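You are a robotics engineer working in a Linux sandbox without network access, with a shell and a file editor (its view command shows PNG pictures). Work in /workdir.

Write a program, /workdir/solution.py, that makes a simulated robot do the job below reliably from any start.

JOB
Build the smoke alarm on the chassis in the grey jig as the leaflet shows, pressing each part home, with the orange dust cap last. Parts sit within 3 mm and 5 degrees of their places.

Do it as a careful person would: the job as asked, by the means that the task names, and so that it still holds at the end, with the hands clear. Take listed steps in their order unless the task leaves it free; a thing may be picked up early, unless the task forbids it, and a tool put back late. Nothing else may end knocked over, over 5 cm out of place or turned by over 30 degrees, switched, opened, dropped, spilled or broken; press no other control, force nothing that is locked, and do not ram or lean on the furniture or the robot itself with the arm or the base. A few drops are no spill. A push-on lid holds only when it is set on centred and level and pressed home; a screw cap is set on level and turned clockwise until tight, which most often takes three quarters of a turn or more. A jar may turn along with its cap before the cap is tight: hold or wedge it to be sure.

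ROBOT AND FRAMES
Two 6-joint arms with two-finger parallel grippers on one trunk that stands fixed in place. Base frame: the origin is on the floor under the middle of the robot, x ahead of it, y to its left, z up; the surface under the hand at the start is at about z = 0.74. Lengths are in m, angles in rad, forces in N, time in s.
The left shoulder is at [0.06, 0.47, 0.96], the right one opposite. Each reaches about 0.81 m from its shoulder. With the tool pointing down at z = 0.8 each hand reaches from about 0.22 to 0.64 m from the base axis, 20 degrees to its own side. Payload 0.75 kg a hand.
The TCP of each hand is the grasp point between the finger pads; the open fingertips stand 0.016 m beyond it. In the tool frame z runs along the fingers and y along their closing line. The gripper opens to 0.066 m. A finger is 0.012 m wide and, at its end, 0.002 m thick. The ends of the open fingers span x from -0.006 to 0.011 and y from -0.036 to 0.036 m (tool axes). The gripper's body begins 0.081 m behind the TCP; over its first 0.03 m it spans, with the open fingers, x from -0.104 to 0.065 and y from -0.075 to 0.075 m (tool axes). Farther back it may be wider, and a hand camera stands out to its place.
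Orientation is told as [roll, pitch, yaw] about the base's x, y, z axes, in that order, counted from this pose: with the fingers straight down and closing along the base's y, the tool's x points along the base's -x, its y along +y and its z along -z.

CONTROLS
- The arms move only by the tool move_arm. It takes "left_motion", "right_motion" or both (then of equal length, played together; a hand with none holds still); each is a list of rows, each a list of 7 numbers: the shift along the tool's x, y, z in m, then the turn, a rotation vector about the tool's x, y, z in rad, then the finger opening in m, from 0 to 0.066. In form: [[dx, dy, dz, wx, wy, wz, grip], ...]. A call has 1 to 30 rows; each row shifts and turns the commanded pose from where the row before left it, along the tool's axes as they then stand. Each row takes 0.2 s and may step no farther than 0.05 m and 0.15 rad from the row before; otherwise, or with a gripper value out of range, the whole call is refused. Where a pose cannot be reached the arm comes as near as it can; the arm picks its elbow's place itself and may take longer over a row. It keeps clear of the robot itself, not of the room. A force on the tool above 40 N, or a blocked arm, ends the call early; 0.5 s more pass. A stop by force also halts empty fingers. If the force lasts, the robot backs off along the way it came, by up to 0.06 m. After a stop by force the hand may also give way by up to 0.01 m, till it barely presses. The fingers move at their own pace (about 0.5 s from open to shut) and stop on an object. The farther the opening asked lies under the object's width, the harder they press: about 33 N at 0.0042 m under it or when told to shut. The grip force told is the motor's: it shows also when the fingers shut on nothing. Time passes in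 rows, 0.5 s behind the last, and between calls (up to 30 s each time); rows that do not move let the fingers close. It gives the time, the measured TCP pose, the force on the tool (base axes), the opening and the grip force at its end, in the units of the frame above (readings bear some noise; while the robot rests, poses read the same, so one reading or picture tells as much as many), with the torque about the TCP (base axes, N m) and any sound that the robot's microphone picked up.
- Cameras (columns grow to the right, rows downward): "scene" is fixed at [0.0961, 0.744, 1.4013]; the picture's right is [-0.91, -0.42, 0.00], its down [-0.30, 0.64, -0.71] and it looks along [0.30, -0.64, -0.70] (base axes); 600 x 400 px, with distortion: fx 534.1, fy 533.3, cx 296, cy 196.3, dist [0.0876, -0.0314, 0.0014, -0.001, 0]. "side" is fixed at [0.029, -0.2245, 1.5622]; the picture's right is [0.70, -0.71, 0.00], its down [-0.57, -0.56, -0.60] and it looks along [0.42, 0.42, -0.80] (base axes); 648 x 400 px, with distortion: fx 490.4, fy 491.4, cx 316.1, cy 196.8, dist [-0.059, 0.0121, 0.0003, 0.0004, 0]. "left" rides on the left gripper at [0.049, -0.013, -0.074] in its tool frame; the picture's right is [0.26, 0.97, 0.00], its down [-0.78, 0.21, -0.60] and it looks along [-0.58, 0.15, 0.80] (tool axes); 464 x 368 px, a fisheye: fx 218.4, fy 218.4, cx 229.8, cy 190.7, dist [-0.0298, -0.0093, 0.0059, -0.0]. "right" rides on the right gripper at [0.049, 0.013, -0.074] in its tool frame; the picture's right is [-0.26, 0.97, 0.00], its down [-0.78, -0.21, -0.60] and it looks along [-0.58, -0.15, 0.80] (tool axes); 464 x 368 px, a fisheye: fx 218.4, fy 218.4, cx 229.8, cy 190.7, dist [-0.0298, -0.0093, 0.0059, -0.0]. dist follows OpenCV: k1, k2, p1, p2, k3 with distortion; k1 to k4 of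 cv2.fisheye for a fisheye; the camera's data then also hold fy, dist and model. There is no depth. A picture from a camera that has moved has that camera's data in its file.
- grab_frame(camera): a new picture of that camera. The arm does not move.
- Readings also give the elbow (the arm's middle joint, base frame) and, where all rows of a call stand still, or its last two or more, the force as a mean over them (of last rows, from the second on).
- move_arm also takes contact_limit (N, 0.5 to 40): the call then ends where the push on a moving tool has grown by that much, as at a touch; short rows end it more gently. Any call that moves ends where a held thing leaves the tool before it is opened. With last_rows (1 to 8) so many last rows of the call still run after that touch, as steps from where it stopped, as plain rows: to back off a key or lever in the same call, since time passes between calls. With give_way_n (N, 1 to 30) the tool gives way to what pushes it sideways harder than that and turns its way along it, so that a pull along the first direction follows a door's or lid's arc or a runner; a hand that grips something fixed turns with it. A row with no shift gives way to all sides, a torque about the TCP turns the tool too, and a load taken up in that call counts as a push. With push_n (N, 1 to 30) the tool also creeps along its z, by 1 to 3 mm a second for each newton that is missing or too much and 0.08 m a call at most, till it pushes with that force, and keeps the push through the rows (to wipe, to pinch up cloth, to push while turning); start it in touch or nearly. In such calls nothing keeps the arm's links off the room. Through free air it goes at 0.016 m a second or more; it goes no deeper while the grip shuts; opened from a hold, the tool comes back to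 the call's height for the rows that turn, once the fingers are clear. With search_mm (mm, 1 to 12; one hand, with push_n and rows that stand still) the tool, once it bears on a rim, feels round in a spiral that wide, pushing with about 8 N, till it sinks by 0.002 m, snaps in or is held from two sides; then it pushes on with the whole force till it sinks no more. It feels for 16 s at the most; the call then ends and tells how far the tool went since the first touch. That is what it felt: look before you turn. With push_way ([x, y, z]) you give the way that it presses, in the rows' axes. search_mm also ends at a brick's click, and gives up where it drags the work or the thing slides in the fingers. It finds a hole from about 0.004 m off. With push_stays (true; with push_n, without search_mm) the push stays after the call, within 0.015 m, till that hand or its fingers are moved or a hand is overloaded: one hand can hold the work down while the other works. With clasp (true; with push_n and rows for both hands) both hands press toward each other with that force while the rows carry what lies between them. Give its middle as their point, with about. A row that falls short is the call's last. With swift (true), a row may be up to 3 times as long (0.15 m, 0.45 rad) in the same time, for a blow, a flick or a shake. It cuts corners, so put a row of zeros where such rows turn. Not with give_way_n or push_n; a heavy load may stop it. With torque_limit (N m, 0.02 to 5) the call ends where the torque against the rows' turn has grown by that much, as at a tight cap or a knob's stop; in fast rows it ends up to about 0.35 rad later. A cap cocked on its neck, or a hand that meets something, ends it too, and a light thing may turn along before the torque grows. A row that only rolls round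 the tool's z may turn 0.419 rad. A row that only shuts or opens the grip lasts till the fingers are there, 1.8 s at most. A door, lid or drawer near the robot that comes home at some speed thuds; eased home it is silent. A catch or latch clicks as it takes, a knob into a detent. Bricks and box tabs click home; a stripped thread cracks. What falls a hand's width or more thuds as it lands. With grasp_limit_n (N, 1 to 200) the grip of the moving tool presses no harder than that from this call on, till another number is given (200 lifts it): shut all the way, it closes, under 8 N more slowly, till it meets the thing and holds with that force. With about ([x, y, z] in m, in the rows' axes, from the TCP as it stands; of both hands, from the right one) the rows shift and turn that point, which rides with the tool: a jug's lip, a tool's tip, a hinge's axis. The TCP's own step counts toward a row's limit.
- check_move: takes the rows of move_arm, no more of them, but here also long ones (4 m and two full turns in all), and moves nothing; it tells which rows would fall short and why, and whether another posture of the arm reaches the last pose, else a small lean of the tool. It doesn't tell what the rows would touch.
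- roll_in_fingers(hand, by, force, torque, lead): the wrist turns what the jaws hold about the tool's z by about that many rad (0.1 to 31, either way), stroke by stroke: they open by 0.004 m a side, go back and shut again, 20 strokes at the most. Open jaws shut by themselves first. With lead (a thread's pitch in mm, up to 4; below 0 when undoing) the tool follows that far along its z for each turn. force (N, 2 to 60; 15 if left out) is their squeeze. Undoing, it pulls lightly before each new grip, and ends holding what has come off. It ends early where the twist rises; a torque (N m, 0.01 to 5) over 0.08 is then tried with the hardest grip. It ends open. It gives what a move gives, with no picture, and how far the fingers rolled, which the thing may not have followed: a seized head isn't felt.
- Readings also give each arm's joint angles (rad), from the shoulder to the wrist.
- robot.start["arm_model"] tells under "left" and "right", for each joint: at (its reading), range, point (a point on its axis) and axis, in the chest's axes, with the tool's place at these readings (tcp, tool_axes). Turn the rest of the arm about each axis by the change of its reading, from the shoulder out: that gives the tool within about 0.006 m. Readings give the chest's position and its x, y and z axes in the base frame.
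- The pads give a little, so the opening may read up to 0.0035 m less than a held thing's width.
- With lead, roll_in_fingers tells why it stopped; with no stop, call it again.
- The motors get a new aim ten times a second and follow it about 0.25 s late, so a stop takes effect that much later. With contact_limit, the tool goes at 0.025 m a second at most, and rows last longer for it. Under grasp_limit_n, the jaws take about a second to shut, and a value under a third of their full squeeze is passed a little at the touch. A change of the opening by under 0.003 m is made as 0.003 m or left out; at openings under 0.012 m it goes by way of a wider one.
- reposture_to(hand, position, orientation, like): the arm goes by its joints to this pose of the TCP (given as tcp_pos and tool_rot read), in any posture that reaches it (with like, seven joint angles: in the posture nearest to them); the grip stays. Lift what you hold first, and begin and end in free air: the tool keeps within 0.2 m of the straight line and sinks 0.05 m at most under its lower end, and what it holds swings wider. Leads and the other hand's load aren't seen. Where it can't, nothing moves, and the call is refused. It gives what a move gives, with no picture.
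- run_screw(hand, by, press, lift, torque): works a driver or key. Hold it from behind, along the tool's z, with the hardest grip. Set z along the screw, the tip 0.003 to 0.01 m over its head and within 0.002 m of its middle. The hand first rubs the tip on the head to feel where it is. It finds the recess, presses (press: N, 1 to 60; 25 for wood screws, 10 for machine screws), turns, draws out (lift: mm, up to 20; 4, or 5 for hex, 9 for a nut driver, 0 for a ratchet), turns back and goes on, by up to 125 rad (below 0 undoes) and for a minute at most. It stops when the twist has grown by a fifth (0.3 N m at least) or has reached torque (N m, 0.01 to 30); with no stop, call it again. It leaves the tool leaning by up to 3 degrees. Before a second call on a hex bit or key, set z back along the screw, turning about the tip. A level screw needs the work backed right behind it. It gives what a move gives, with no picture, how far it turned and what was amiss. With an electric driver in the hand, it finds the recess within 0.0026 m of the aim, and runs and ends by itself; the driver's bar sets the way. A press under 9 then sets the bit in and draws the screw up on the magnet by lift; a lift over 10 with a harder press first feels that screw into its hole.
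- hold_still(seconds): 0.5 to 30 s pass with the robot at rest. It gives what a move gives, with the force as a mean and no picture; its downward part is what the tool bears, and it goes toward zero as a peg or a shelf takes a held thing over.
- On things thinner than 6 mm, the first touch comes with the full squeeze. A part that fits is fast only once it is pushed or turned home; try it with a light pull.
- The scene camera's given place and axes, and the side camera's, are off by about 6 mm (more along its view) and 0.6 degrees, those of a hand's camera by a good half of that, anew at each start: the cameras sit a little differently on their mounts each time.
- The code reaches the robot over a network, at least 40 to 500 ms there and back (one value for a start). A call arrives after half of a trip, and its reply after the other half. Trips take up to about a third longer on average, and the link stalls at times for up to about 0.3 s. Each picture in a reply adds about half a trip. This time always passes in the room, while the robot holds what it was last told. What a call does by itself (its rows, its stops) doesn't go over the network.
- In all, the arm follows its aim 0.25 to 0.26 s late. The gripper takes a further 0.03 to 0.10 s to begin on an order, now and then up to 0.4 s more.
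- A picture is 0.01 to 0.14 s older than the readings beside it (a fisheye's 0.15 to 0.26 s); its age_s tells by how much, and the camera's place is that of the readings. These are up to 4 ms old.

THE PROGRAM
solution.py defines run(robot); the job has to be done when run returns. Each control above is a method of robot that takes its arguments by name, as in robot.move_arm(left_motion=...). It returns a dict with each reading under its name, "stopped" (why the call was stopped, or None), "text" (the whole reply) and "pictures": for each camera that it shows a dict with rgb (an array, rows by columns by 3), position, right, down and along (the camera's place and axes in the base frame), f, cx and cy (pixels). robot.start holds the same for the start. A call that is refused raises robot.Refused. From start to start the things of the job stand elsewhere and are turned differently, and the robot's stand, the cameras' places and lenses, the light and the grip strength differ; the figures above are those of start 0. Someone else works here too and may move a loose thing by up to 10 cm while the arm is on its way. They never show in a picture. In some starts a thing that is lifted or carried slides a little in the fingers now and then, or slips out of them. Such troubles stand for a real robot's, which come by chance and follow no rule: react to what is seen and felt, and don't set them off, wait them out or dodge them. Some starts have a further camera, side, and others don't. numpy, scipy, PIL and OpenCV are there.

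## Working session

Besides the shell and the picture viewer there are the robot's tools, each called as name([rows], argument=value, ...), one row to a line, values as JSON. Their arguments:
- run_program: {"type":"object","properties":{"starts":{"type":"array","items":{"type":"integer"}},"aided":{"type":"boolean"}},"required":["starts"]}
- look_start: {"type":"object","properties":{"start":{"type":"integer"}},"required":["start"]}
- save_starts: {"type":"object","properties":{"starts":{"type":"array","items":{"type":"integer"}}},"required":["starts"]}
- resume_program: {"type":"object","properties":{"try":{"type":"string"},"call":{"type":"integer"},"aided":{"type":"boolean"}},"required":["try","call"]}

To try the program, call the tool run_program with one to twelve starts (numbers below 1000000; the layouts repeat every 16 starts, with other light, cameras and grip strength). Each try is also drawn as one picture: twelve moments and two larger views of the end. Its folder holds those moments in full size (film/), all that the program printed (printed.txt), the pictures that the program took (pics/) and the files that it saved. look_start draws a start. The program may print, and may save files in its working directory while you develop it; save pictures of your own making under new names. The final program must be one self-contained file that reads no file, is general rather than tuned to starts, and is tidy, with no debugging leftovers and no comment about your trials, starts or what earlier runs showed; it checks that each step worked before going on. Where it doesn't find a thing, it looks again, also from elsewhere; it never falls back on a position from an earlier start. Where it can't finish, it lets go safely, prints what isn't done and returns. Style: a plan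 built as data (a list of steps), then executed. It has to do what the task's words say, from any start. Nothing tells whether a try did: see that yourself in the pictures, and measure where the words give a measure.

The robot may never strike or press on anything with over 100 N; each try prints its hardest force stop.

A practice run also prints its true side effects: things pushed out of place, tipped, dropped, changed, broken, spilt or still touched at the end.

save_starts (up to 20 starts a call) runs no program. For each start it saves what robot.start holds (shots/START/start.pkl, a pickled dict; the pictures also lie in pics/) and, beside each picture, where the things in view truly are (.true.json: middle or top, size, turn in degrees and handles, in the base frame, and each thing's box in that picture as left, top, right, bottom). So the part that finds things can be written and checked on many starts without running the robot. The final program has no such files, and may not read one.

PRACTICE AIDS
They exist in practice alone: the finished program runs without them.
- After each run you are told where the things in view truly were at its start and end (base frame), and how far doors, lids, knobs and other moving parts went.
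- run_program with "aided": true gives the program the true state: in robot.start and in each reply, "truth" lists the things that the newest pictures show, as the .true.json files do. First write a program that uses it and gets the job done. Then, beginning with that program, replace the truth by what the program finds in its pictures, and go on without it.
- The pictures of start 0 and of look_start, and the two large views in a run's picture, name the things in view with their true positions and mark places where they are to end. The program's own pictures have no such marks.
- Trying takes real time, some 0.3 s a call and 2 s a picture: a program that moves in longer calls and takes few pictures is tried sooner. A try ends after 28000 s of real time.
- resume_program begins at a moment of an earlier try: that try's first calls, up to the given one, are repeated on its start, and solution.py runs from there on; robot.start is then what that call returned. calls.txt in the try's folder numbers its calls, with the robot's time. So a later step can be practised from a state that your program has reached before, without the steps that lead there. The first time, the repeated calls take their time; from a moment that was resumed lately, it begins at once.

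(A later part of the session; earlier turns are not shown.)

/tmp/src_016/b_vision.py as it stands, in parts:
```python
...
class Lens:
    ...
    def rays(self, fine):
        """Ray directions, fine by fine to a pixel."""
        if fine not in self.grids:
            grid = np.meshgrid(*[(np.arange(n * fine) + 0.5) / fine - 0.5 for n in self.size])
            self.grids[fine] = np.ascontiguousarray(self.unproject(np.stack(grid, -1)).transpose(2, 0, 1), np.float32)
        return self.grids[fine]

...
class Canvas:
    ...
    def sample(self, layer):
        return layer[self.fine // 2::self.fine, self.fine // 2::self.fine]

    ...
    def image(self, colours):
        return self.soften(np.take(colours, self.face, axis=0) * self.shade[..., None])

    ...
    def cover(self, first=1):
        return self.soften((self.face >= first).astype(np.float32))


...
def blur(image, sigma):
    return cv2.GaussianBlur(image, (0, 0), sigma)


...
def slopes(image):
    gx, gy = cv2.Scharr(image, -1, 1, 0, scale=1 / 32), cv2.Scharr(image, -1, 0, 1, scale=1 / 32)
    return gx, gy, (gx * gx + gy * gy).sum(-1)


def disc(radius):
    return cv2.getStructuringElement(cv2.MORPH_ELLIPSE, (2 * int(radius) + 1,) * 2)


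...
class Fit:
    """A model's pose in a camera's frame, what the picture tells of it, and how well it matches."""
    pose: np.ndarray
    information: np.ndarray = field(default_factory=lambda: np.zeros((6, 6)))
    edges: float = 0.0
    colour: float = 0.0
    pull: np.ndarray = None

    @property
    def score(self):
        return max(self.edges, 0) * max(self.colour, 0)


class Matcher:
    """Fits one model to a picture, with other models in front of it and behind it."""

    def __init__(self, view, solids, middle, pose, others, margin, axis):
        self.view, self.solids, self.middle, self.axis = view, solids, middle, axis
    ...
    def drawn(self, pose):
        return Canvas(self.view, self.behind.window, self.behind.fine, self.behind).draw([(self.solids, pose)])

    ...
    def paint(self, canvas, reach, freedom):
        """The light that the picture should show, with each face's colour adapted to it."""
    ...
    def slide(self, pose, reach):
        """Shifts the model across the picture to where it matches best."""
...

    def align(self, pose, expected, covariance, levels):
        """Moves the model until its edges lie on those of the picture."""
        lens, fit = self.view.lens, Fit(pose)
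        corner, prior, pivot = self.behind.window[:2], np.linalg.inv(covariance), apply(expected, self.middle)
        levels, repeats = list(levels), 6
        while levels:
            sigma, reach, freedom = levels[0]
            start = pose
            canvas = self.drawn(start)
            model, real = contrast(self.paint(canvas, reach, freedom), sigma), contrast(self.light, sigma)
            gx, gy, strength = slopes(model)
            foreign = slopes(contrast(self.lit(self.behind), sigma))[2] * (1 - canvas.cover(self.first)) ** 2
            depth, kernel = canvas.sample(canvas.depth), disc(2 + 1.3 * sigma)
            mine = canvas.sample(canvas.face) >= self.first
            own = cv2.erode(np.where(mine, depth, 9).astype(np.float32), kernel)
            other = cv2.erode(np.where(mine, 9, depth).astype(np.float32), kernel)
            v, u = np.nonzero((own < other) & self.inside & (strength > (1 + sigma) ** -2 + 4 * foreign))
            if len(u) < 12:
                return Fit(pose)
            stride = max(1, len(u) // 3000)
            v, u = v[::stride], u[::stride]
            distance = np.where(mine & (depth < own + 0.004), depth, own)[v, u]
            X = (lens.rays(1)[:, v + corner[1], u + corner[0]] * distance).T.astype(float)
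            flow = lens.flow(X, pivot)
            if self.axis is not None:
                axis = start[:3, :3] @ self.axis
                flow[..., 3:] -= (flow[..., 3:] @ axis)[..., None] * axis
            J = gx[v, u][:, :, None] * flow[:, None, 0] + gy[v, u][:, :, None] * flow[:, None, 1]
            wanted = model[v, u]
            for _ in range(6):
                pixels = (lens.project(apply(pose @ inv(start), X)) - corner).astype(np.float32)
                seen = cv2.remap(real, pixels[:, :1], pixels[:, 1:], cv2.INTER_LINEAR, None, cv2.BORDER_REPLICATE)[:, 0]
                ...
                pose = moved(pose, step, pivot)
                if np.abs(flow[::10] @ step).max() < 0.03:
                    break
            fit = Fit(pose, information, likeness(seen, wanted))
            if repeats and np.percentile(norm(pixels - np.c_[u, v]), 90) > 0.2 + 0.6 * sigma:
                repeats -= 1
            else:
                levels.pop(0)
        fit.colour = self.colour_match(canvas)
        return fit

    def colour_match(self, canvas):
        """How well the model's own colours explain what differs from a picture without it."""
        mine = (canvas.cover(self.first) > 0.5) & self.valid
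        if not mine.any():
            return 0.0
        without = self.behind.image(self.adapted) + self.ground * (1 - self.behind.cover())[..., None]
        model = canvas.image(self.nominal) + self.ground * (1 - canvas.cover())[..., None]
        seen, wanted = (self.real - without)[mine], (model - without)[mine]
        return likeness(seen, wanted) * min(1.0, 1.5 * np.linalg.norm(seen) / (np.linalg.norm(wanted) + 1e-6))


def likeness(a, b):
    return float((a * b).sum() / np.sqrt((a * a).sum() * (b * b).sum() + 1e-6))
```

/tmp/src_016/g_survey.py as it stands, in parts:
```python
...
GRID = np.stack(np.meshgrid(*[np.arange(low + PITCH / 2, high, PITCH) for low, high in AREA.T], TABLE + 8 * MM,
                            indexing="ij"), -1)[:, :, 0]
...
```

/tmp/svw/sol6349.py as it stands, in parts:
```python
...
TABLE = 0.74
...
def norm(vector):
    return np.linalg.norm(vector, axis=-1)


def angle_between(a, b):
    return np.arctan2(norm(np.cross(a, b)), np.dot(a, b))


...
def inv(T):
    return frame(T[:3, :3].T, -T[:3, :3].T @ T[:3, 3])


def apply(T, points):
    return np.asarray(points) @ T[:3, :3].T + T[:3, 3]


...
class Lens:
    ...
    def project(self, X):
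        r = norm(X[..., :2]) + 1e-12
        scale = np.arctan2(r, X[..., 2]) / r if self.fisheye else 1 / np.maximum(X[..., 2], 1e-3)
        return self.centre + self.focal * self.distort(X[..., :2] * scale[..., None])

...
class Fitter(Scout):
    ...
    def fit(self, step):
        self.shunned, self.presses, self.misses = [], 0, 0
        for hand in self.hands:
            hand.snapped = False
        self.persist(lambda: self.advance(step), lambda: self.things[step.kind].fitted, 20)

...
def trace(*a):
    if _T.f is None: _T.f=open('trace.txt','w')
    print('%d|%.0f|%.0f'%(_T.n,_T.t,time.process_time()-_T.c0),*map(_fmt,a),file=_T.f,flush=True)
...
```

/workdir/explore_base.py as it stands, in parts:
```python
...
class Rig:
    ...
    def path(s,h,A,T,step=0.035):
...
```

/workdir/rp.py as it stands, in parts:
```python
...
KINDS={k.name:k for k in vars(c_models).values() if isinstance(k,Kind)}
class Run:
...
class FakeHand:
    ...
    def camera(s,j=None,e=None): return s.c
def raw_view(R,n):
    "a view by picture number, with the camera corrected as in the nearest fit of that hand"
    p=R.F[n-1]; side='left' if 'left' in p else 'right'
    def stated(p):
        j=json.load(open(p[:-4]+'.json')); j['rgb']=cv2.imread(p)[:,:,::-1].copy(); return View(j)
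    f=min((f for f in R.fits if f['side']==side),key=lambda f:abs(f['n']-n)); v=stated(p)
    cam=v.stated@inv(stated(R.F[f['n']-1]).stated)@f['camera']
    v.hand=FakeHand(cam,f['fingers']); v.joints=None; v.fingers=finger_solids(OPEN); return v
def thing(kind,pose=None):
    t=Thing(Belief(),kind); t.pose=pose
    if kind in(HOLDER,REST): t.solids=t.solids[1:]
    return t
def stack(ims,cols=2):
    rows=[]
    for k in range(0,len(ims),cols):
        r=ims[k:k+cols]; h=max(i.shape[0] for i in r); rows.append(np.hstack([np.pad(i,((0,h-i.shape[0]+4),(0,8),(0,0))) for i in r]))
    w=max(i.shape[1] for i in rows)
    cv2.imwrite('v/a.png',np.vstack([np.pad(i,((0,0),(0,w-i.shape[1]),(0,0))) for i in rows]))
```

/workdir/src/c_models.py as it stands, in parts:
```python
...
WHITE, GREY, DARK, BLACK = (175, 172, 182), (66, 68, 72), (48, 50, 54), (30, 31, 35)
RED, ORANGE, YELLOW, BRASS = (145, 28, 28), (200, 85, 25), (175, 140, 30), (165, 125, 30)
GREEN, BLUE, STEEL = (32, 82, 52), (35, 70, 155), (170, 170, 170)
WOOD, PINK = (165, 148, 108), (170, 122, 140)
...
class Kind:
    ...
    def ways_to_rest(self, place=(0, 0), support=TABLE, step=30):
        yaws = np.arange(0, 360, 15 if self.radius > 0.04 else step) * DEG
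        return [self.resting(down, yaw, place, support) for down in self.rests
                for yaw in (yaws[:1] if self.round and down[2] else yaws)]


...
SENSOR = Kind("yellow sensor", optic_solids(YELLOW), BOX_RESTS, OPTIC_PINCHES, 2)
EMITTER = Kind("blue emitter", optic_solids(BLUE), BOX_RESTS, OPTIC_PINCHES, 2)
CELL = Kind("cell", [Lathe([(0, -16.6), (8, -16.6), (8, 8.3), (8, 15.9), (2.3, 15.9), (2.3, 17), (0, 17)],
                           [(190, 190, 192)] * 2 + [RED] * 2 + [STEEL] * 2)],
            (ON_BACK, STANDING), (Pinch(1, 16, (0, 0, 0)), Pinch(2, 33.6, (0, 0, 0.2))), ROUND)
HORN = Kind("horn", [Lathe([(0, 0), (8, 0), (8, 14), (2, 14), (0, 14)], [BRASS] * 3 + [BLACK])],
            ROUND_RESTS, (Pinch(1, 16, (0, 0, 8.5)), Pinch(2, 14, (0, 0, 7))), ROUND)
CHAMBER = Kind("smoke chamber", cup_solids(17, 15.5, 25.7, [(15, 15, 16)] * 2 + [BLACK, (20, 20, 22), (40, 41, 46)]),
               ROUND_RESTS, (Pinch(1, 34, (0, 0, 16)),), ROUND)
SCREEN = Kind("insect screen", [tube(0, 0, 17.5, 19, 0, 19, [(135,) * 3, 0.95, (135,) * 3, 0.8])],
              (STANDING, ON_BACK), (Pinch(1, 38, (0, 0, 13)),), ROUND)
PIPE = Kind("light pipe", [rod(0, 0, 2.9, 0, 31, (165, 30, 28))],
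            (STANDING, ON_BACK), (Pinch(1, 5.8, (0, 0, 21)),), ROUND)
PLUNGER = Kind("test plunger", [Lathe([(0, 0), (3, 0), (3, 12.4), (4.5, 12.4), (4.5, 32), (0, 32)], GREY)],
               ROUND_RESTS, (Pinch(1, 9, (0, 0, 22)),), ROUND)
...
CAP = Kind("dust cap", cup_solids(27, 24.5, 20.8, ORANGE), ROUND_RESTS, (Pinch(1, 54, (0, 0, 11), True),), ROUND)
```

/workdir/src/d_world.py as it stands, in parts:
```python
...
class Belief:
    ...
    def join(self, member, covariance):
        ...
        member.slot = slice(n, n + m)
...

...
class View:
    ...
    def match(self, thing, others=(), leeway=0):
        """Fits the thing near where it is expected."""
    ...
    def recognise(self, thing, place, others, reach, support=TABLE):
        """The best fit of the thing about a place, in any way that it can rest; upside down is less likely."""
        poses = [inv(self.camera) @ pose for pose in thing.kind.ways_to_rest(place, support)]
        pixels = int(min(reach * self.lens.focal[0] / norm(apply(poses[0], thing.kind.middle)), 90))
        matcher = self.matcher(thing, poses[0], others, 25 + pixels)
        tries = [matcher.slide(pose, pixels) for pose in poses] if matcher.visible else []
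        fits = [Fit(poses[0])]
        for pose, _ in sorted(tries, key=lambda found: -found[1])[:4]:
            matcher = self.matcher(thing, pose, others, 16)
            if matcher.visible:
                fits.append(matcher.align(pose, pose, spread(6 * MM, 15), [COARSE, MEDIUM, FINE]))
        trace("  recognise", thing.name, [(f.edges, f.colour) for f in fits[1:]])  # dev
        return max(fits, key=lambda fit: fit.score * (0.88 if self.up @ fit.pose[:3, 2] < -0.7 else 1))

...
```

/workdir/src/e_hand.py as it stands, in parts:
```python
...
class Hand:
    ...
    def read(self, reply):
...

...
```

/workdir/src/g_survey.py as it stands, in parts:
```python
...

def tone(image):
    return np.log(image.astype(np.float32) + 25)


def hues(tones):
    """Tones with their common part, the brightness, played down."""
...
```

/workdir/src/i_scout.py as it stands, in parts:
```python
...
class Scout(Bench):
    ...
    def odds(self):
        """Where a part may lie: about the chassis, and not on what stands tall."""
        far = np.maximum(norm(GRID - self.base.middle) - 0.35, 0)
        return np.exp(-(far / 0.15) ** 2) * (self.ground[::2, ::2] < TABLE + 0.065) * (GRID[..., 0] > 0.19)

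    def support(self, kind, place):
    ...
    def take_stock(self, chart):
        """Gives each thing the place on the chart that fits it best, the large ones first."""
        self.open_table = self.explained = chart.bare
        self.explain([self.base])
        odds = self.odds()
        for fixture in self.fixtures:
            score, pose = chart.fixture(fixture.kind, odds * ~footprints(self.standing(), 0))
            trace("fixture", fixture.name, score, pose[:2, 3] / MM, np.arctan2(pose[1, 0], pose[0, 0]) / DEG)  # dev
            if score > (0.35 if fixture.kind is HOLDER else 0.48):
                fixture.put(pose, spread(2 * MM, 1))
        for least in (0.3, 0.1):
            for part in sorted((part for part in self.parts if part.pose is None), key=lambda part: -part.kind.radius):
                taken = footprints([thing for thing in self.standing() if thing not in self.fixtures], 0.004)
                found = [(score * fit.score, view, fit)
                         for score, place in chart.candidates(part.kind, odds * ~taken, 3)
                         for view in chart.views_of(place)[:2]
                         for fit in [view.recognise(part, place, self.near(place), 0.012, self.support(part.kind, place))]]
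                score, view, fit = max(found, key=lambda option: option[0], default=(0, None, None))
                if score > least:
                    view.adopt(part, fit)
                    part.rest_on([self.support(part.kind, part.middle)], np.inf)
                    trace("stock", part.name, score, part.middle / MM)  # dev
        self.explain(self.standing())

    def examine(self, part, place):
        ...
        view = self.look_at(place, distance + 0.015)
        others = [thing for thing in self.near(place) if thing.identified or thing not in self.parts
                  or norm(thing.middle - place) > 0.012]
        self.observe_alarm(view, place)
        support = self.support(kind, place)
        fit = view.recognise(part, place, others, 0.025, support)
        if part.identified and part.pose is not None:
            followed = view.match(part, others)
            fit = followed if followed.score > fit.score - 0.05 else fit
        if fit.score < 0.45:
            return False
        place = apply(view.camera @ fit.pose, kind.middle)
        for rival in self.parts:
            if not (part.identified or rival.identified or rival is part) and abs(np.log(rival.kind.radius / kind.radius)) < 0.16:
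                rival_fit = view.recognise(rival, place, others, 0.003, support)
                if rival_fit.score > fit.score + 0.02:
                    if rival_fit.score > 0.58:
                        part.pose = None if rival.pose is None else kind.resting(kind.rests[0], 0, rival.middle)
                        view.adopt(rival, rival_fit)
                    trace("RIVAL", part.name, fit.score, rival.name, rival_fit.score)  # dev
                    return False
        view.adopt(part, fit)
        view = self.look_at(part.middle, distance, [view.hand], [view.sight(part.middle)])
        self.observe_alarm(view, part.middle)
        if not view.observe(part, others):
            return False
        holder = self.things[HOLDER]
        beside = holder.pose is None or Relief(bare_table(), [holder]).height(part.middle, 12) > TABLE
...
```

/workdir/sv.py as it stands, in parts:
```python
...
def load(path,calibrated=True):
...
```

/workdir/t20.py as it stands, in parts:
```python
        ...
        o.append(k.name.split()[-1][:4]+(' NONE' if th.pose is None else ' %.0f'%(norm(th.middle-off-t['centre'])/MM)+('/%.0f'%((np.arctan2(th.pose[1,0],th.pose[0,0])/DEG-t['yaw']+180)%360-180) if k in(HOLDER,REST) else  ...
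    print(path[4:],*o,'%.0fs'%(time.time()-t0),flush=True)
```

View /workdir/v/a.png

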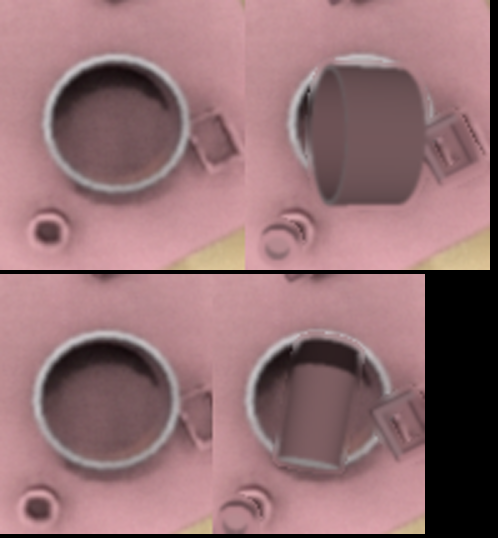

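```bash
cd /workdir; python - <<'E'
p='src/b_vision.py'; s=open(p).read()
s=s.replace("""    colour: float = 0.0
    pull""","""    colour: float = 0.0
    outline: float = 0.0
    tint: float = 0.0
    pull""")
s=s.replace("""        fit.colour = self.colour_match(canvas)
        return fit
""","""        fit.colour, fit.outline, fit.tint = self.colour_match(canvas), self.outline_match(canvas), self.tint_match(canvas)
        return fit

    def outline_match(self, canvas):
        \"\"\"The share of the model's free outline along which the picture has an edge.\"\"\"
        nx, ny, steep = slopes(canvas.cover(self.first)[..., None] * np.ones(3, np.float32))
        gx, gy, strength = slopes(np.log(blur(self.real, 0.7) + 25))
        along = ((gx * nx + gy * ny) ** 2).sum(-1) * 3 / (steep + 1e-6) / (strength + 0.025 ** 2)
        hidden = canvas.sample(np.where(canvas.face < self.first, canvas.depth, 9)).astype(np.float32)
        own = canvas.sample(np.where(canvas.face < self.first, 9, canvas.depth)).astype(np.float32)
        weight = steep * self.inside * (cv2.erode(own, disc(2)) < cv2.erode(hidden, disc(2)))
        return float((along * weight).sum() / (weight.sum() + 1e-6))

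    def tint_match(self, canvas):
        mine = (canvas.cover(self.first) > 0.7) & self.valid
        if not mine.any():
            return 0.0
        d = np.log(blur(self.real, 1.0)[mine] + 15) - np.log(blur(canvas.image(self.nominal) + self.ground * (1 - canvas.cover())[..., None], 1.0)[mine] + 15)
        return float(norm(d - 0.7 * d.mean(-1, keepdims=True)).mean())
""")
open(p,'w').write(s)
p='src/d_world.py'; s=open(p).read()
old=s[s.index("        poses = [inv(self.camera) @ pose for pose in thing.kind.ways_to_rest"):s.index("            matcher = self.matcher(thing, pose, others, 16)")]
new='''        poses = [inv(self.camera) @ pose for pose in thing.kind.ways_to_rest(place, support)]
        pixels = int(min(reach * self.lens.focal[0] / norm(apply(poses[0], thing.kind.middle)), 90))
        matcher = self.matcher(thing, poses[0], others, 25 + pixels)
        tries = sorted([matcher.slide(pose, pixels) for pose in poses if matcher.visible], key=lambda found: -found[1])
        fits, sides = [Fit(poses[0])], set()
        for rank, (pose, _) in enumerate(tries):
            side = tuple(np.round(self.up @ pose[:3, :3]))
            if rank > 2 and side in sides:
                continue
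            sides.add(side)
'''
s=s.replace(old,new)
s=s.replace("""        trace("  recognise", thing.name, [(f.edges, f.colour) for f in fits[1:]])  # dev
""","""        trace("  recognise", thing.name, [(f.edges, f.colour, f.outline) for f in fits[1:]]); self.fits = fits[1:]  # dev
""")
open(p,'w').write(s)
E
cat > t39.py <<'E'
"identification data set"
from rp import *
import re,tr
out=[]; names=sorted(os.path.basename(os.path.dirname(p)) for p in glob.glob('runs/0[12][136]_*/fits.pkl'))
SMALL=[SENSOR,EMITTER,CELL,HORN,CHAMBER,SCREEN,PIPE,PLUNGER,CAP]
for name in names[int(sys.argv[1])::2]:
    R=Run(name); L=open(f'runs/{name}/trace.txt').read().split('\n'); seen=collections.Counter() if 0 else {}
    for i,l in enumerate(L):
        m=re.match(r'(\d+)\|\d+\|\d+ TRUTH (.*?) \[.*est-truth \[(.*?)\]',l)
        if not m or 'DONE' in L[i-1]: continue
        n,kn=int(m[1]),m[2]
        if norm(np.array(m[3].split(),float))>6 or seen.get(kn,0)>=3: continue
        F=[f for f in R.fits if f['n']==n and f['name']==kn and not f['held']]
        if not F: continue
        f=F[0]; k=KINDS[kn]; seen[kn]=seen.get(kn,0)+1; W=f['camera']@f['pose']; place=apply(W,k.middle); sup=apply(W,k.points)[:,2].min()
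        others=[thing(KINDS[a],f['camera']@P) for a,P in f['others']]
        for nn in (n-1,n):
            v=raw_view(R,nn)
            for kk in [k]+[q for q in SMALL if q is not k and abs(np.log(q.radius/k.radius))<0.62 and nn==n-1]:
                v.recognise(thing(kk),place,others,.025,sup)
                for ft in v.fits:
                    P=v.camera@ft.pose; ok=kk is k and norm(apply(P,k.middle)-place)<.012 and (angle_between(P[:3,2],W[:3,2])<.4 or k in(SCREEN,PIPE) and angle_between(-P[:3,2],W[:3,2])<.4) and (k.round or abs(P[:3,0]@W[:3,0])>.9)
                    out.append(dict(run=name,n=nn,true=kn,kind=kk.name,ok=ok,e=ft.edges,c=ft.colour,o=ft.outline,t=ft.tint,pose=ft.pose,up=P[2,2],dz=apply(P,kk.points)[:,2].min()-sup))
    pickle.dump(out,open(f'/tmp/svw/id{sys.argv[1]}.pkl','wb')); print(name,len(out),flush=True)
E
timeout 570 python t39.py 0 & timeout 570 python t39.py 1; wait
```

```text
016_start17 233
016_start19 308
016_start20 440
016_start29 536
016_start27 522
021_start17 796
016_start31 832
021_start19 1060
021_start20 1116
021_start29 1158
021_start27 1230
021_start31 1435
```

```bash
cd /workdir; cat > t40.py <<'E'
import pickle,numpy as np,collections
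D=pickle.load(open('/tmp/svw/id0.pkl','rb'))+pickle.load(open('/tmp/svw/id1.pkl','rb'))
G=collections.defaultdict(list)
for d in D: G[d['run'],d['n'],d['true']].append(d)
pos=collections.defaultdict(list); neg=collections.defaultdict(list); miss=[]
for k,L in G.items():
    P=[d for d in L if d['ok']]
    if not P: miss.append(k); continue
    pos[k[2]].append(max(P,key=lambda d:d['e']*d['c']))
    for d in L:
        if d['kind']!=d['true']: neg[d['kind']].append(d)
print('no right fit',miss)
q=lambda L,f,ps:' '.join('%.2f'%x for x in np.percentile([f(d) for d in L],ps))
for k in pos:
    P=pos[k]; print('%-14s n%2d'%(k,len(P)),'| e',q(P,lambda d:d['e'],[0,50]),'| c',q(P,lambda d:d['c'],[0,50]),'| o',q(P,lambda d:d['o'],[0,10,50]),'| t',q(P,lambda d:d['t'],[50,90,100]))
    N=[d for d in neg[k] if d['e']*d['c']>.45]
    if N: print('      wrong n%3d'%len(N),'| e',q(N,lambda d:d['e'],[100,50]),'| c',q(N,lambda d:d['c'],[100,50]),'| o',q(N,lambda d:d['o'],[100,90,50]),'| t',q(N,lambda d:d['t'],[50,10,0]))
for nm,f in dict(ec=lambda d:d['e']*d['c'],eco=lambda d:d['e']*d['c']*d['o'],ecot=lambda d:d['e']*d['c']*d['o']*np.exp(-d['t']),ect=lambda d:d['e']*d['c']*np.exp(-d['t']),eot=lambda d:d['e']*d['o']*np.exp(-d['t'])).items():
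    m=[];m2=[];bad=[]
    for k,L in G.items():
        P=[f(d) for d in L if d['ok']]; N=[(f(d),d['kind']) for d in L if d['kind']!=d['true']]; N2=[(f(d),round(d['up'],1)) for d in L if d['kind']==d['true'] and not d['ok']]
        if P and N: m.append(max(N)[0]/max(P)); bad+=[(k[0][-2:],k[1],k[2].split()[-1],max(N)[1].split()[-1])]*int(m[-1]>.95)
        if P and N2: m2.append(max(N2)[0]/max(P)); bad+=[(k[0][-2:],k[1],k[2].split()[-1],float(max(N2)[1]))]*int(m2[-1]>1 and max(N2)[1]>-.7)
    print(nm,'kind ratio',np.percentile(m,[50,90,100]).round(2),'pose ratio',np.percentile(m2,[50,90,100]).round(2),'pos',q([d for P in pos.values() for d in P],f,[0,5,20,50]),'neg',q([d for P in neg.values() for d in P],f,[90,99,100]),bad)
E
python t40.py
```

```text
no right fit [('016_start17', 24, 'circuit board'), ('016_start17', 46, 'cell'), ('016_start17', 106, 'insect screen'), ('016_start17', 142, 'insect screen'), ('021_start17', 26, 'circuit board'), ('021_start17', 171, 'insect screen'), ('021_start20', 78, 'test plunger'), ('021_start20', 259, 'cover'), ('016_start19', 85, 'smoke chamber'), ('016_start19', 96, 'insect screen'), ('016_start19', 122, 'insect screen'), ('016_start27', 24, 'circuit board'), ('016_start27', 147, 'yellow sensor'), ('016_start31', 57, 'light pipe'), ('016_start31', 59, 'light pipe'), ('021_start19', 63, 'horn'), ('021_start31', 53, 'light pipe'), ('021_start31', 54, 'light pipe')]
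circuit board  n25 | e 0.79 0.86 | c 0.83 0.96 | o 0.77 0.79 0.93 | t 0.19 0.29 0.35
cell           n21 | e 0.74 0.84 | c 0.78 0.93 | o 0.64 0.76 0.81 | t 0.10 0.12 0.13
      wrong n 50 | e 0.88 0.75 | c 0.86 0.72 | o 0.73 0.54 0.35 | t 0.25 0.12 0.05
horn           n11 | e 0.71 0.88 | c 0.75 0.91 | o 0.82 0.87 0.95 | t 0.16 0.18 0.41
      wrong n  7 | e 0.72 0.69 | c 0.80 0.74 | o 0.82 0.81 0.61 | t 0.56 0.27 0.25
smoke chamber  n 9 | e 0.89 0.97 | c 0.94 0.99 | o 0.74 0.76 0.96 | t 0.10 0.14 0.18
      wrong n  3 | e 0.89 0.77 | c 0.91 0.78 | o 0.89 0.87 0.78 | t 0.27 0.17 0.14
insect screen  n 9 | e 0.80 0.91 | c 0.58 0.91 | o 0.72 0.73 0.78 | t 0.07 0.19 0.22
      wrong n 28 | e 0.96 0.69 | c 0.99 0.85 | o 0.90 0.84 0.50 | t 0.14 0.07 0.03
light pipe     n18 | e 0.77 0.93 | c 0.81 0.96 | o 0.64 0.72 0.81 | t 0.27 0.36 0.40
      wrong n 29 | e 1.00 0.87 | c 0.98 0.75 | o 0.92 0.87 0.63 | t 0.70 0.23 0.14
test plunger   n19 | e 0.81 0.96 | c 0.90 0.97 | o 0.74 0.80 0.90 | t 0.09 0.11 0.14
      wrong n102 | e 0.96 0.84 | c 0.99 0.83 | o 0.96 0.84 0.55 | t 0.16 0.09 0.07
cover          n23 | e 0.82 0.88 | c 0.79 0.90 | o 0.83 0.85 0.90 | t 0.06 0.08 0.10
dust cap       n18 | e 0.71 0.89 | c 0.59 0.77 | o 0.92 0.93 0.94 | t 0.34 0.46 0.49
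      wrong n  2 | e 0.77 0.68 | c 0.85 0.83 | o 0.65 0.64 0.57 | t 0.85 0.84 0.83
blue emitter   n12 | e 0.83 0.93 | c 0.90 0.96 | o 0.93 0.93 0.95 | t 0.20 0.25 0.31
      wrong n 22 | e 0.99 0.87 | c 0.93 0.77 | o 0.89 0.79 0.77 | t 0.66 0.63 0.59
yellow sensor  n 9 | e 0.89 0.94 | c 0.78 0.96 | o 0.82 0.88 0.90 | t 0.20 0.24 0.25
      wrong n 44 | e 0.94 0.76 | c 0.86 0.73 | o 0.80 0.78 0.68 | t 0.60 0.25 0.17
ec kind ratio [0.77 1.06 1.43] pose ratio [0.87 0.99 1.12] pos 0.50 0.59 0.72 0.84 neg 0.57 0.86 0.92 [('17', 54, 'cell', 'pipe'), ('17', 73, 'horn', 'plunger'), ('20', 54, 'plunger', 0.4), ('20', 55, 'plunger', 0.1), ('29', 83, 'cap', 'plunger'), ('17', 71, 'cell', 'pipe'), ('17', 82, 'cell', 'pipe'), ('17', 108, 'horn', 'plunger'), ('20', 26, 'pipe', 'plunger'), ('20', 125, 'plunger', 'emitter'), ('29', 131, 'cap', 'plunger'), ('19', 121, 'screen', 'plunger'), ('19', 130, 'cell', 'emitter'), ('19', 130, 'cell', 0.4), ('19', 71, 'horn', 'plunger')]
eco kind ratio [0.54 0.93 1.74] pose ratio [0.8  0.98 1.24] pos 0.40 0.52 0.61 0.72 neg 0.31 0.63 0.81 [('17', 54, 'cell', 'pipe'), ('20', 44, 'pipe', 0.3), ('17', 63, 'cell', -0.1), ('17', 71, 'cell', 'pipe'), ('17', 108, 'horn', 'plunger'), ('20', 26, 'pipe', 'plunger'), ('19', 130, 'cell', 'pipe'), ('31', 173, 'pipe', 'plunger')]
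ecot kind ratio [0.44 0.9  1.63] pose ratio [0.74 0.93 1.29] pos 0.28 0.37 0.51 0.63 neg 0.22 0.46 0.68 [('17', 54, 'cell', 'pipe'), ('20', 44, 'pipe', 0.3), ('17', 71, 'cell', 'pipe'), ('17', 108, 'horn', 'plunger'), ('20', 26, 'pipe', 'plunger'), ('19', 121, 'screen', 'plunger'), ('19', 130, 'cell', 'plunger')]
ect kind ratio [0.73 1.07 1.49] pose ratio [0.84 0.94 1.18] pos 0.33 0.43 0.60 0.72 neg 0.40 0.74 0.84 [('17', 54, 'cell', 'plunger'), ('17', 73, 'horn', 'plunger'), ('20', 54, 'plunger', 0.4), ('29', 83, 'cap', 'plunger'), ('17', 71, 'cell', 'pipe'), ('17', 108, 'horn', 'plunger'), ('20', 26, 'pipe', 'plunger'), ('29', 131, 'cap', 'plunger'), ('19', 121, 'screen', 'plunger'), ('19', 130, 'cell', 'plunger'), ('27', 99, 'emitter', 1.0), ('31', 159, 'cap', 'plunger'), ('19', 71, 'horn', 'plunger')]
eot kind ratio [0.52 0.99 1.56] pose ratio [0.77 0.97 1.18] pos 0.34 0.49 0.57 0.67 neg 0.31 0.56 0.69 [('17', 54, 'cell', 'pipe'), ('17', 114, 'screen', 'chamber'), ('20', 24, 'pipe', 'plunger'), ('20', 43, 'pipe', 'plunger'), ('20', 44, 'pipe', 0.3), ('17', 71, 'cell', 'pipe'), ('20', 26, 'pipe', 'plunger'), ('20', 51, 'pipe', 'plunger'), ('19', 130, 'cell', 'plunger'), ('31', 46, 'pipe', 'plunger'), ('31', 173, 'pipe', 'plunger')]
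```

```bash
cd /workdir; cat > t41.py <<'E'
from rp import *
D=pickle.load(open('/tmp/svw/id0.pkl','rb'))+pickle.load(open('/tmp/svw/id1.pkl','rb'))
f=lambda d:d['e']*d['c']*d['o']
N=sorted([d for d in D if d['kind']!=d['true']],key=lambda d:-f(d)); seen=set(); ims=[]; RS={}
for d in N:
    key=d['run'],d['n'],d['kind']
    if key in seen: continue
    seen.add(key); R=RS.setdefault(d['run'],Run(d['run'])); v=raw_view(R,d['n']); k=KINDS[d['kind']]
    px=v.lens.project(apply(d['pose'],k.points)); c=px.mean(0).astype(int); im=cv2.resize(np.clip(v.rgb[:,:,::-1]*1.3,0,255).astype(np.uint8),None,fx=2,fy=2,interpolation=cv2.INTER_CUBIC)
    cv2.polylines(im,[cv2.convexHull((px*2+.5).astype(np.int32))],True,(0,255,0),1); im=np.pad(im,((100,100),(100,100),(0,0)))[2*c[1]:2*c[1]+200,2*c[0]:2*c[0]+200].copy()
    cv2.putText(im,'%s %.2f dz%.0f'%(d['kind'].split()[-1],f(d),d['dz']*1e3),(2,14),0,.5,(0,255,255),1); cv2.putText(im,'%.2f %.2f %.2f t%.2f'%(d['e'],d['c'],d['o'],d['t']),(2,194),0,.5,(0,255,255),1); ims.append(im)
    if len(ims)==24: break
stack(ims,6)
E
python t41.py
```

```text
(no output)
```

View /workdir/v/a.png

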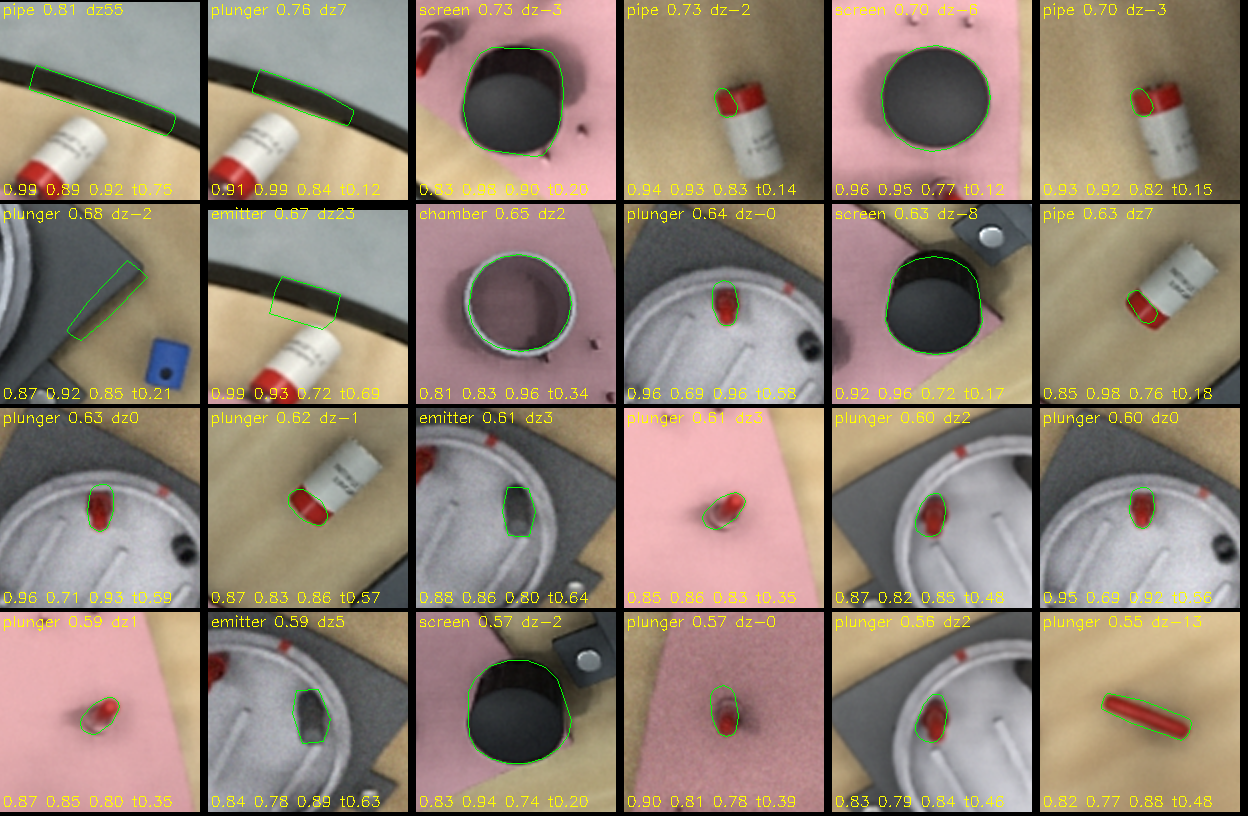

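```bash
cd /workdir; python - <<'E'
p='src/b_vision.py'; s=open(p).read()
old=s[s.index("    def tint_match"):s.index("    def colour_match")]
s=s.replace(old,'''    def tint_match(self, canvas):
        mine = (canvas.cover(self.first) > 0.7) & self.valid
        if not mine.any():
            return 0.0
        model = canvas.image(self.nominal) + self.ground * (1 - canvas.cover())[..., None]
        a, b = (blur(image, 1.0)[mine] + 10 for image in (self.real, model))
        self.ab = a.mean(0) - 10, b.mean(0) - 10
        return float(norm(a / norm(a)[:, None] - b / norm(b)[:, None]).mean())

''')
open(p,'w').write(s)
E
cat > t41.py <<'E'
from rp import *
import collections
RS={}; C=collections.defaultdict(list); i=int(sys.argv[1])
D=pickle.load(open(f'/tmp/svw/id{i}.pkl','rb'))
for d in D:
    if d['e']*d['c']<.3: continue
    R=RS[d['run']]=RS.get(d['run']) or Run(d['run']); v=raw_view(R,d['n']); k=KINDS[d['kind']]
    f=[f for f in R.fits if f['n'] in(d['n'],d['n']+1) and f['name']==d['true'] and not f['held']][0]
    m=v.matcher(thing(k),d['pose'],[thing(KINDS[a],f['camera']@P) for a,P in f['others']],16)
    if not m.visible: continue
    cv=m.drawn(d['pose']); m.paint(cv,2,.2); d['t']=m.tint_match(cv)
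    if d['ok']: C[k.name].append(m.ab)
pickle.dump(D,open(f'/tmp/svw/id{i}.pkl','wb'))
for k in C: print(k,np.mean(C[k],0).round().tolist())
E
python t41.py 0 & python t41.py 1 >/tmp/o; wait; cat /tmp/o; sed -i 's/^for nm,f in dict(.*/for nm,f in dict(eco=lambda d:d["e"]*d["c"]*d["o"],ecot=lambda d:d["e"]*d["c"]*d["o"]*np.exp(-(d["t"]\/.3)**2),ecot2=lambda d:d["e"]*d["c"]*d["o"]*np.exp(-(d["t"]\/.3)**2-(d["dz"]\/.025)**2)).items():/' t40.py; python t40.py | tail -n +2
```

```text
circuit board [[39.0, 58.0, 46.0], [29.0, 53.0, 39.0]]
cell [[114.0, 100.0, 95.0], [115.0, 99.0, 94.0]]
horn [[106.0, 87.0, 33.0], [112.0, 89.0, 31.0]]
smoke chamber [[31.0, 32.0, 33.0], [26.0, 27.0, 29.0]]
insect screen [[62.0, 61.0, 59.0], [57.0, 56.0, 52.0]]
light pipe [[84.0, 35.0, 33.0], [85.0, 23.0, 21.0]]
test plunger [[68.0, 70.0, 69.0], [60.0, 63.0, 62.0]]
cover [[157.0, 159.0, 162.0], [156.0, 156.0, 160.0]]
dust cap [[176.0, 100.0, 56.0], [237.0, 103.0, 40.0]]
circuit board [[51.0, 66.0, 53.0], [38.0, 61.0, 46.0]]
horn [[110.0, 85.0, 32.0], [110.0, 85.0, 28.0]]
smoke chamber [[41.0, 39.0, 40.0], [33.0, 35.0, 36.0]]
insect screen [[76.0, 69.0, 68.0], [71.0, 64.0, 60.0]]
cell [[141.0, 122.0, 113.0], [141.0, 118.0, 110.0]]
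blue emitter [[49.0, 65.0, 101.0], [43.0, 65.0, 119.0]]
yellow sensor [[113.0, 94.0, 38.0], [124.0, 101.0, 32.0]]
test plunger [[61.0, 59.0, 56.0], [54.0, 53.0, 50.0]]
light pipe [[103.0, 44.0, 39.0], [115.0, 33.0, 29.0]]
cover [[143.0, 137.0, 139.0], [142.0, 135.0, 137.0]]
dust cap [[167.0, 88.0, 46.0], [208.0, 91.0, 36.0]]
circuit board  n25 | e 0.79 0.86 | c 0.83 0.96 | o 0.77 0.79 0.93 | t 0.09 0.14 0.15
cell           n21 | e 0.74 0.84 | c 0.78 0.93 | o 0.64 0.76 0.81 | t 0.04 0.05 0.05
      wrong n 50 | e 0.88 0.75 | c 0.86 0.72 | o 0.73 0.54 0.35 | t 0.15 0.04 0.02
horn           n11 | e 0.71 0.88 | c 0.75 0.91 | o 0.82 0.87 0.95 | t 0.05 0.07 0.11
      wrong n  7 | e 0.72 0.69 | c 0.80 0.74 | o 0.82 0.81 0.61 | t 0.25 0.12 0.10
smoke chamber  n 9 | e 0.89 0.97 | c 0.94 0.99 | o 0.74 0.76 0.96 | t 0.03 0.07 0.07
      wrong n  3 | e 0.89 0.77 | c 0.91 0.78 | o 0.89 0.87 0.78 | t 0.11 0.06 0.04
insect screen  n 9 | e 0.80 0.91 | c 0.58 0.91 | o 0.72 0.73 0.78 | t 0.01 0.07 0.09
      wrong n 28 | e 0.96 0.69 | c 0.99 0.85 | o 0.90 0.84 0.50 | t 0.06 0.02 0.01
light pipe     n18 | e 0.77 0.93 | c 0.81 0.96 | o 0.64 0.72 0.81 | t 0.14 0.19 0.22
      wrong n 29 | e 1.00 0.87 | c 0.98 0.75 | o 0.92 0.87 0.63 | t 0.42 0.12 0.07
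test plunger   n19 | e 0.81 0.96 | c 0.90 0.97 | o 0.74 0.80 0.90 | t 0.02 0.03 0.04
      wrong n102 | e 0.96 0.84 | c 0.99 0.83 | o 0.96 0.84 0.55 | t 0.08 0.03 0.02
cover          n23 | e 0.82 0.88 | c 0.79 0.90 | o 0.83 0.85 0.90 | t 0.02 0.02 0.03
dust cap       n18 | e 0.71 0.89 | c 0.59 0.77 | o 0.92 0.93 0.94 | t 0.14 0.18 0.20
      wrong n  2 | e 0.77 0.68 | c 0.85 0.83 | o 0.65 0.64 0.57 | t 0.44 0.43 0.43
blue emitter   n12 | e 0.83 0.93 | c 0.90 0.96 | o 0.93 0.93 0.95 | t 0.10 0.13 0.16
      wrong n 22 | e 0.99 0.87 | c 0.93 0.77 | o 0.89 0.79 0.77 | t 0.38 0.35 0.34
yellow sensor  n 9 | e 0.89 0.94 | c 0.78 0.96 | o 0.82 0.88 0.90 | t 0.07 0.08 0.08
      wrong n 44 | e 0.94 0.76 | c 0.86 0.73 | o 0.80 0.78 0.68 | t 0.26 0.09 0.05
eco kind ratio [0.54 0.93 1.74] pose ratio [0.8  0.98 1.24] pos 0.40 0.52 0.61 0.72 neg 0.31 0.63 0.81 [('17', 54, 'cell', 'pipe'), ('20', 44, 'pipe', 0.3), ('17', 63, 'cell', -0.1), ('17', 71, 'cell', 'pipe'), ('17', 108, 'horn', 'plunger'), ('20', 26, 'pipe', 'plunger'), ('19', 130, 'cell', 'pipe'), ('31', 173, 'pipe', 'plunger')]
ecot kind ratio [0.42 0.91 1.62] pose ratio [0.75 0.96 1.24] pos 0.27 0.41 0.54 0.68 neg 0.20 0.51 0.73 [('17', 54, 'cell', 'pipe'), ('20', 44, 'pipe', 0.3), ('17', 71, 'cell', 'pipe'), ('17', 108, 'horn', 'plunger'), ('20', 26, 'pipe', 'plunger'), ('19', 130, 'cell', 'plunger')]
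ecot2 kind ratio [0.41 0.88 1.51] pose ratio [0.74 0.94 1.24] pos 0.27 0.41 0.54 0.68 neg 0.19 0.49 0.68 [('17', 54, 'cell', 'pipe'), ('17', 73, 'horn', 'plunger'), ('20', 24, 'pipe', 'plunger'), ('17', 71, 'cell', 'pipe'), ('20', 26, 'pipe', 'plunger'), ('19', 130, 'cell', 'plunger')]
```

```bash
cd /workdir; python - <<'E'
p='src/b_vision.py'; s=open(p).read()
old=s[s.index("        fit.colour, fit.outline, fit.tint ="):s.index("def likeness")]
new='''        fit.outline, (fit.colour, fit.hue) = self.outline_match(canvas), self.colour_match(canvas)
        return fit

    def outline_match(self, canvas):
        """The share of the model's free outline along which the picture has an edge."""
        nx, ny, steep = slopes(np.dstack([canvas.cover(self.first)] * 3))
        gx, gy, strength = slopes(tone(blur(self.real, 0.7)))
        along = 3 * ((gx * nx + gy * ny) ** 2).sum(-1) / (steep + 1e-6) / (strength + 0.025 ** 2)
        weight = steep * self.inside * self.in_front(canvas, 2)[0]
        return float((along * weight).sum() / (weight.sum() + 1e-6))

    def colour_match(self, canvas):
        """How well the model's own colours explain what differs from a picture without it, and how well its hues do."""
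        mine = (canvas.cover(self.first) > 0.5) & self.valid
        if not mine.any():
            return 0.0, 0.0
        without = self.behind.image(self.adapted) + self.ground * (1 - self.behind.cover())[..., None]
        model = canvas.image(self.nominal) + self.ground * (1 - canvas.cover())[..., None]
        seen, wanted = (self.real - without)[mine], (model - without)[mine]
        strength = min(1.0, 1.5 * np.linalg.norm(seen) / (np.linalg.norm(wanted) + 1e-6))
        a, b = (np.maximum(blur(image, 1.0)[mine], 0) + 10 for image in (self.real, model))
        off_hue = norm(a / norm(a)[:, None] - b / norm(b)[:, None]).mean()
        return likeness(seen, wanted) * strength, float(np.exp(-(off_hue / 0.3) ** 2))


def tone(image):
    return np.log(image.astype(np.float32) + 25)


'''
s=s.replace(old,new)
s=s.replace("""            depth, kernel = canvas.sample(canvas.depth), disc(2 + 1.3 * sigma)
            mine = canvas.sample(canvas.face) >= self.first
            own = cv2.erode(np.where(mine, depth, 9).astype(np.float32), kernel)
            other = cv2.erode(np.where(mine, 9, depth).astype(np.float32), kernel)
            v, u = np.nonzero((own < other) & self.inside & (strength > (1 + sigma) ** -2 + 4 * foreign))
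""","""            front, depth = self.in_front(canvas, 2 + 1.3 * sigma)
            v, u = np.nonzero(front & self.inside & (strength > (1 + sigma) ** -2 + 4 * foreign))
""")
s=s.replace("""            distance = np.where(mine & (depth < own + 0.004), depth, own)[v, u]
            X = (lens.rays(1)[:, v + corner[1], u + corner[0]] * distance).T.astype(float)
""","""            X = (lens.rays(1)[:, v + corner[1], u + corner[0]] * depth[v, u]).T.astype(float)
""")
s=s.replace("""    def align(self, pose,""","""    def in_front(self, canvas, reach):
        \"\"\"The pixels that have the model as the nearest thing within reach, and the model's depth there.\"\"\"
        depth, mine = canvas.sample(canvas.depth), canvas.sample(canvas.face) >= self.first
        own, other = (cv2.erode(np.where(mask, depth, 9).astype(np.float32), disc(reach)) for mask in (mine, ~mine))
        return own < other, np.where(mine & (depth < own + 0.004), depth, own)

    def align(self, pose,""")
s=s.replace("    tint: float = 0.0\n","    hue: float = 0.0\n")
s=s.replace("""        return max(self.edges, 0) * max(self.colour, 0)
""","""        return max(self.edges, 0) * max(self.colour, 0)

    @property
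    def proof(self):
        \"\"\"A stricter score, for telling what a thing is.\"\"\"
        return self.score * self.outline * self.hue
""")
open(p,'w').write(s)
p='src/g_survey.py'; s=open(p).read()
s=s.replace('''def tone(image):
    return np.log(image.astype(np.float32) + 25)


''','')
open(p,'w').write(s)
p='src/c_models.py'; s=open(p).read()
s=s.replace("(200, 85, 25), (175, 140, 30)","(185, 90, 38), (170, 138, 36)").replace("(32, 82, 52), (35, 70, 155)","(38, 82, 55), (42, 72, 142)").replace("31, (165, 30, 28))","31, (155, 42, 40))")
open(p,'w').write(s)
p='src/d_world.py'; s=open(p).read()
s=s.replace("key=lambda fit: fit.score * (0.88","key=lambda fit: fit.proof * (0.88").replace("[(f.edges, f.colour, f.outline) for f in fits[1:]]","[(f.score, f.proof) for f in fits[1:]]")
open(p,'w').write(s)
p='src/i_scout.py'; s=open(p).read()
s=s.replace("for least in (0.3, 0.1):","for least in (0.22, 0.06):").replace("found = [(score * fit.score, view, fit)","found = [(score * fit.proof, view, fit)")
s=s.replace("""            fit = followed if followed.score > fit.score - 0.05 else fit
        if fit.score < 0.45:
""","""            fit = followed if followed.proof > fit.proof - 0.05 else fit
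        if fit.proof < 0.25 or fit.outline < 0.5:
""")
s=s.replace("""                if rival_fit.score > fit.score + 0.02:
                    if rival_fit.score > 0.58:""","""                if rival_fit.proof > fit.proof + 0.02 and rival_fit.outline > 0.6:
                    if rival_fit.proof > 0.48:""").replace("fit.score, rival.name, rival_fit.score)","fit.proof, rival.name, rival_fit.proof)")
s=s.replace("""        \"\"\"Where a part may lie: about the chassis, and not on what stands tall.\"\"\"
        far = np.maximum(norm(GRID - self.base.middle) - 0.35, 0)
        return np.exp(-(far / 0.15) ** 2) * (self.ground[::2, ::2] < TABLE + 0.065) * (GRID[..., 0] > 0.19)
""","""        \"\"\"Where a part may lie: on the table about the chassis, and not on what stands tall.\"\"\"
        far = np.maximum(norm(GRID - self.base.middle) - 0.35, 0)
        edge = np.median(GRID[(self.open_table & (GRID[..., 0] > 0.17)).argmax(0), 0, 0])
        return np.exp(-(far / 0.15) ** 2) * (self.ground[::2, ::2] < TABLE + 0.065) * (GRID[..., 0] > edge + 0.008)
""")
open(p,'w').write(s)
p='t20.py'; s=open(p).read()
s=s.replace("print(path[4:],*o,","print(path[4:],'edge %.0f'%(GRID[...,0][job.odds()>0].min()*1e3),*o,")
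open(p,'w').write(s)
E
cat > t20.sh <<'E'
python t20.py 0 $1 > o1.txt & python t20.py 1 $1 > o2.txt; wait; cat o1.txt o2.txt
E
time bash t20.sh 012
```

```text
start16 edge 261 hold 3/0 rest NONE boar 14 sens 3 emit 7 cell 3 horn 4 cham 3 scre 3 pipe 3 plun 3 cove 3 cap 0 43s
start18 edge 267 hold 1/-0 rest 5/-180 boar 2 sens 0 emit 5 cell 2 horn 2 cham 1 scre 1 pipe 3 plun 2 cove 2 cap 4 43s
start20 edge 263 hold 1/-1 rest 5/-180 boar 8 sens 0 emit 3 cell 1 horn 1 cham 3 scre 2 pipe 2 plun 5 cove 3 cap 1 43s
start24 edge 273 hold 2/0 rest 3/-180 boar 3 sens 5 emit 3 cell 4 horn 6 cham 4 scre 4 pipe 3 plun 4 cove 3 cap 3 42s
start17 edge 237 hold 1/0 rest 2/-180 boar 9 sens 3 emit 2 cell 3 horn 3 cham 4 scre 3 pipe 4 plun 3 cove 4 cap 3 46s
start17 edge 237 hold 1/0 rest 2/-180 boar 9 sens 3 emit 3 cell 3 horn 2 cham 3 scre 3 pipe 3 plun 2 cove 3 cap 3 44s
start20 edge 261 hold 1/0 rest 6/-179 boar 8 sens 1 emit 0 cell 0 horn 2 cham 3 scre 3 pipe 4 plun 18 cove 3 cap 1 36s
start29 edge 271 hold 4/0 rest 1/-180 boar 2 sens 0 emit 3 cell 2 horn 3 cham 2 scre 2 pipe 3 plun 1 cove 2 cap 3 38s
start17 edge 243 hold 1/0 rest 1/-180 boar 9 sens 4 emit 3 cell 4 horn 3 cham 3 scre 4 pipe 4 plun 3 cove 3 cap 2 34s
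start20 edge 261 hold 1/-1 rest 7/-180 boar 9 sens 240 emit 1 cell 1 horn 232 cham 3 scre 2 pipe 2 plun 3 cove 3 cap 2 39s
start29 edge 271 hold 2/0 rest 1/-180 boar 2 sens 1 emit 2 cell 1 horn 1 cham 2 scre 1 pipe 2 plun 294 cove 2 cap 2 33s
start17 edge 249 hold 2/0 rest 3/-180 boar 9 sens 4 emit 2 cell 4 horn 4 cham 5 scre 3 pipe 5 plun 4 cove 4 cap 4 42s
start19 edge 271 hold 2/0 rest 1/-180 boar 1 sens 1 emit 3 cell 3 horn 1 cham 3 scre 2 pipe 4 plun 4 cove 3 cap 1 41s
start21 edge 259 hold 2/0 rest NONE boar 15 sens 4 emit 1 cell 1 horn 3 cham 2 scre 2 pipe 5 plun 2 cove 4 cap 4 38s
start25 edge 263 hold 1/-1 rest 3/179 boar 1 sens 3 emit 2 cell 3 horn 3 cham 2 scre 4 pipe 6 plun 2 cove 2 cap 2 38s
start19 edge 261 hold 2/1 rest 1/-179 boar 2 sens 3 emit 4 cell 5 horn 2 cham 2 scre 3 pipe 549 plun 5 cove 2 cap 2 37s
start19 edge 261 hold 2/1 rest 1/-179 boar 3 sens 3 emit 3 cell 6 horn 2 cham 3 scre 3 pipe 548 plun 5 cove 3 cap 2 41s
start27 edge 253 hold 2/0 rest 4/-180 boar 3 sens 333 emit 1 cell 1 horn 302 cham 3 scre 4 pipe 3 plun 0 cove 1 cap 4 37s
start31 edge 243 hold 1/0 rest 4/-180 boar 1 sens 1 emit 2 cell 2 horn 3 cham 1 scre 6 pipe 3 plun 3 cove 1 cap 1 39s
start19 edge 261 hold 4/1 rest 1/-179 boar 1 sens 3 emit 5 cell 6 horn 2 cham 3 scre 3 pipe 3 plun 4 cove 2 cap 2 39s
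start27 edge 253 hold 3/0 rest 2/-180 boar 2 sens 332 emit 2 cell 2 horn 263 cham 3 scre 4 pipe 1 plun 1 cove 1 cap 1 35s
start31 edge 247 hold 2/0 rest 5/-180 boar 2 sens 1 emit 1 cell 3 horn 2 cham 1 scre 1 pipe 1 plun 4 cove 1 cap 2 41s
real	7m22.558s
user	14m17.399s
sys	0m4.381s
```

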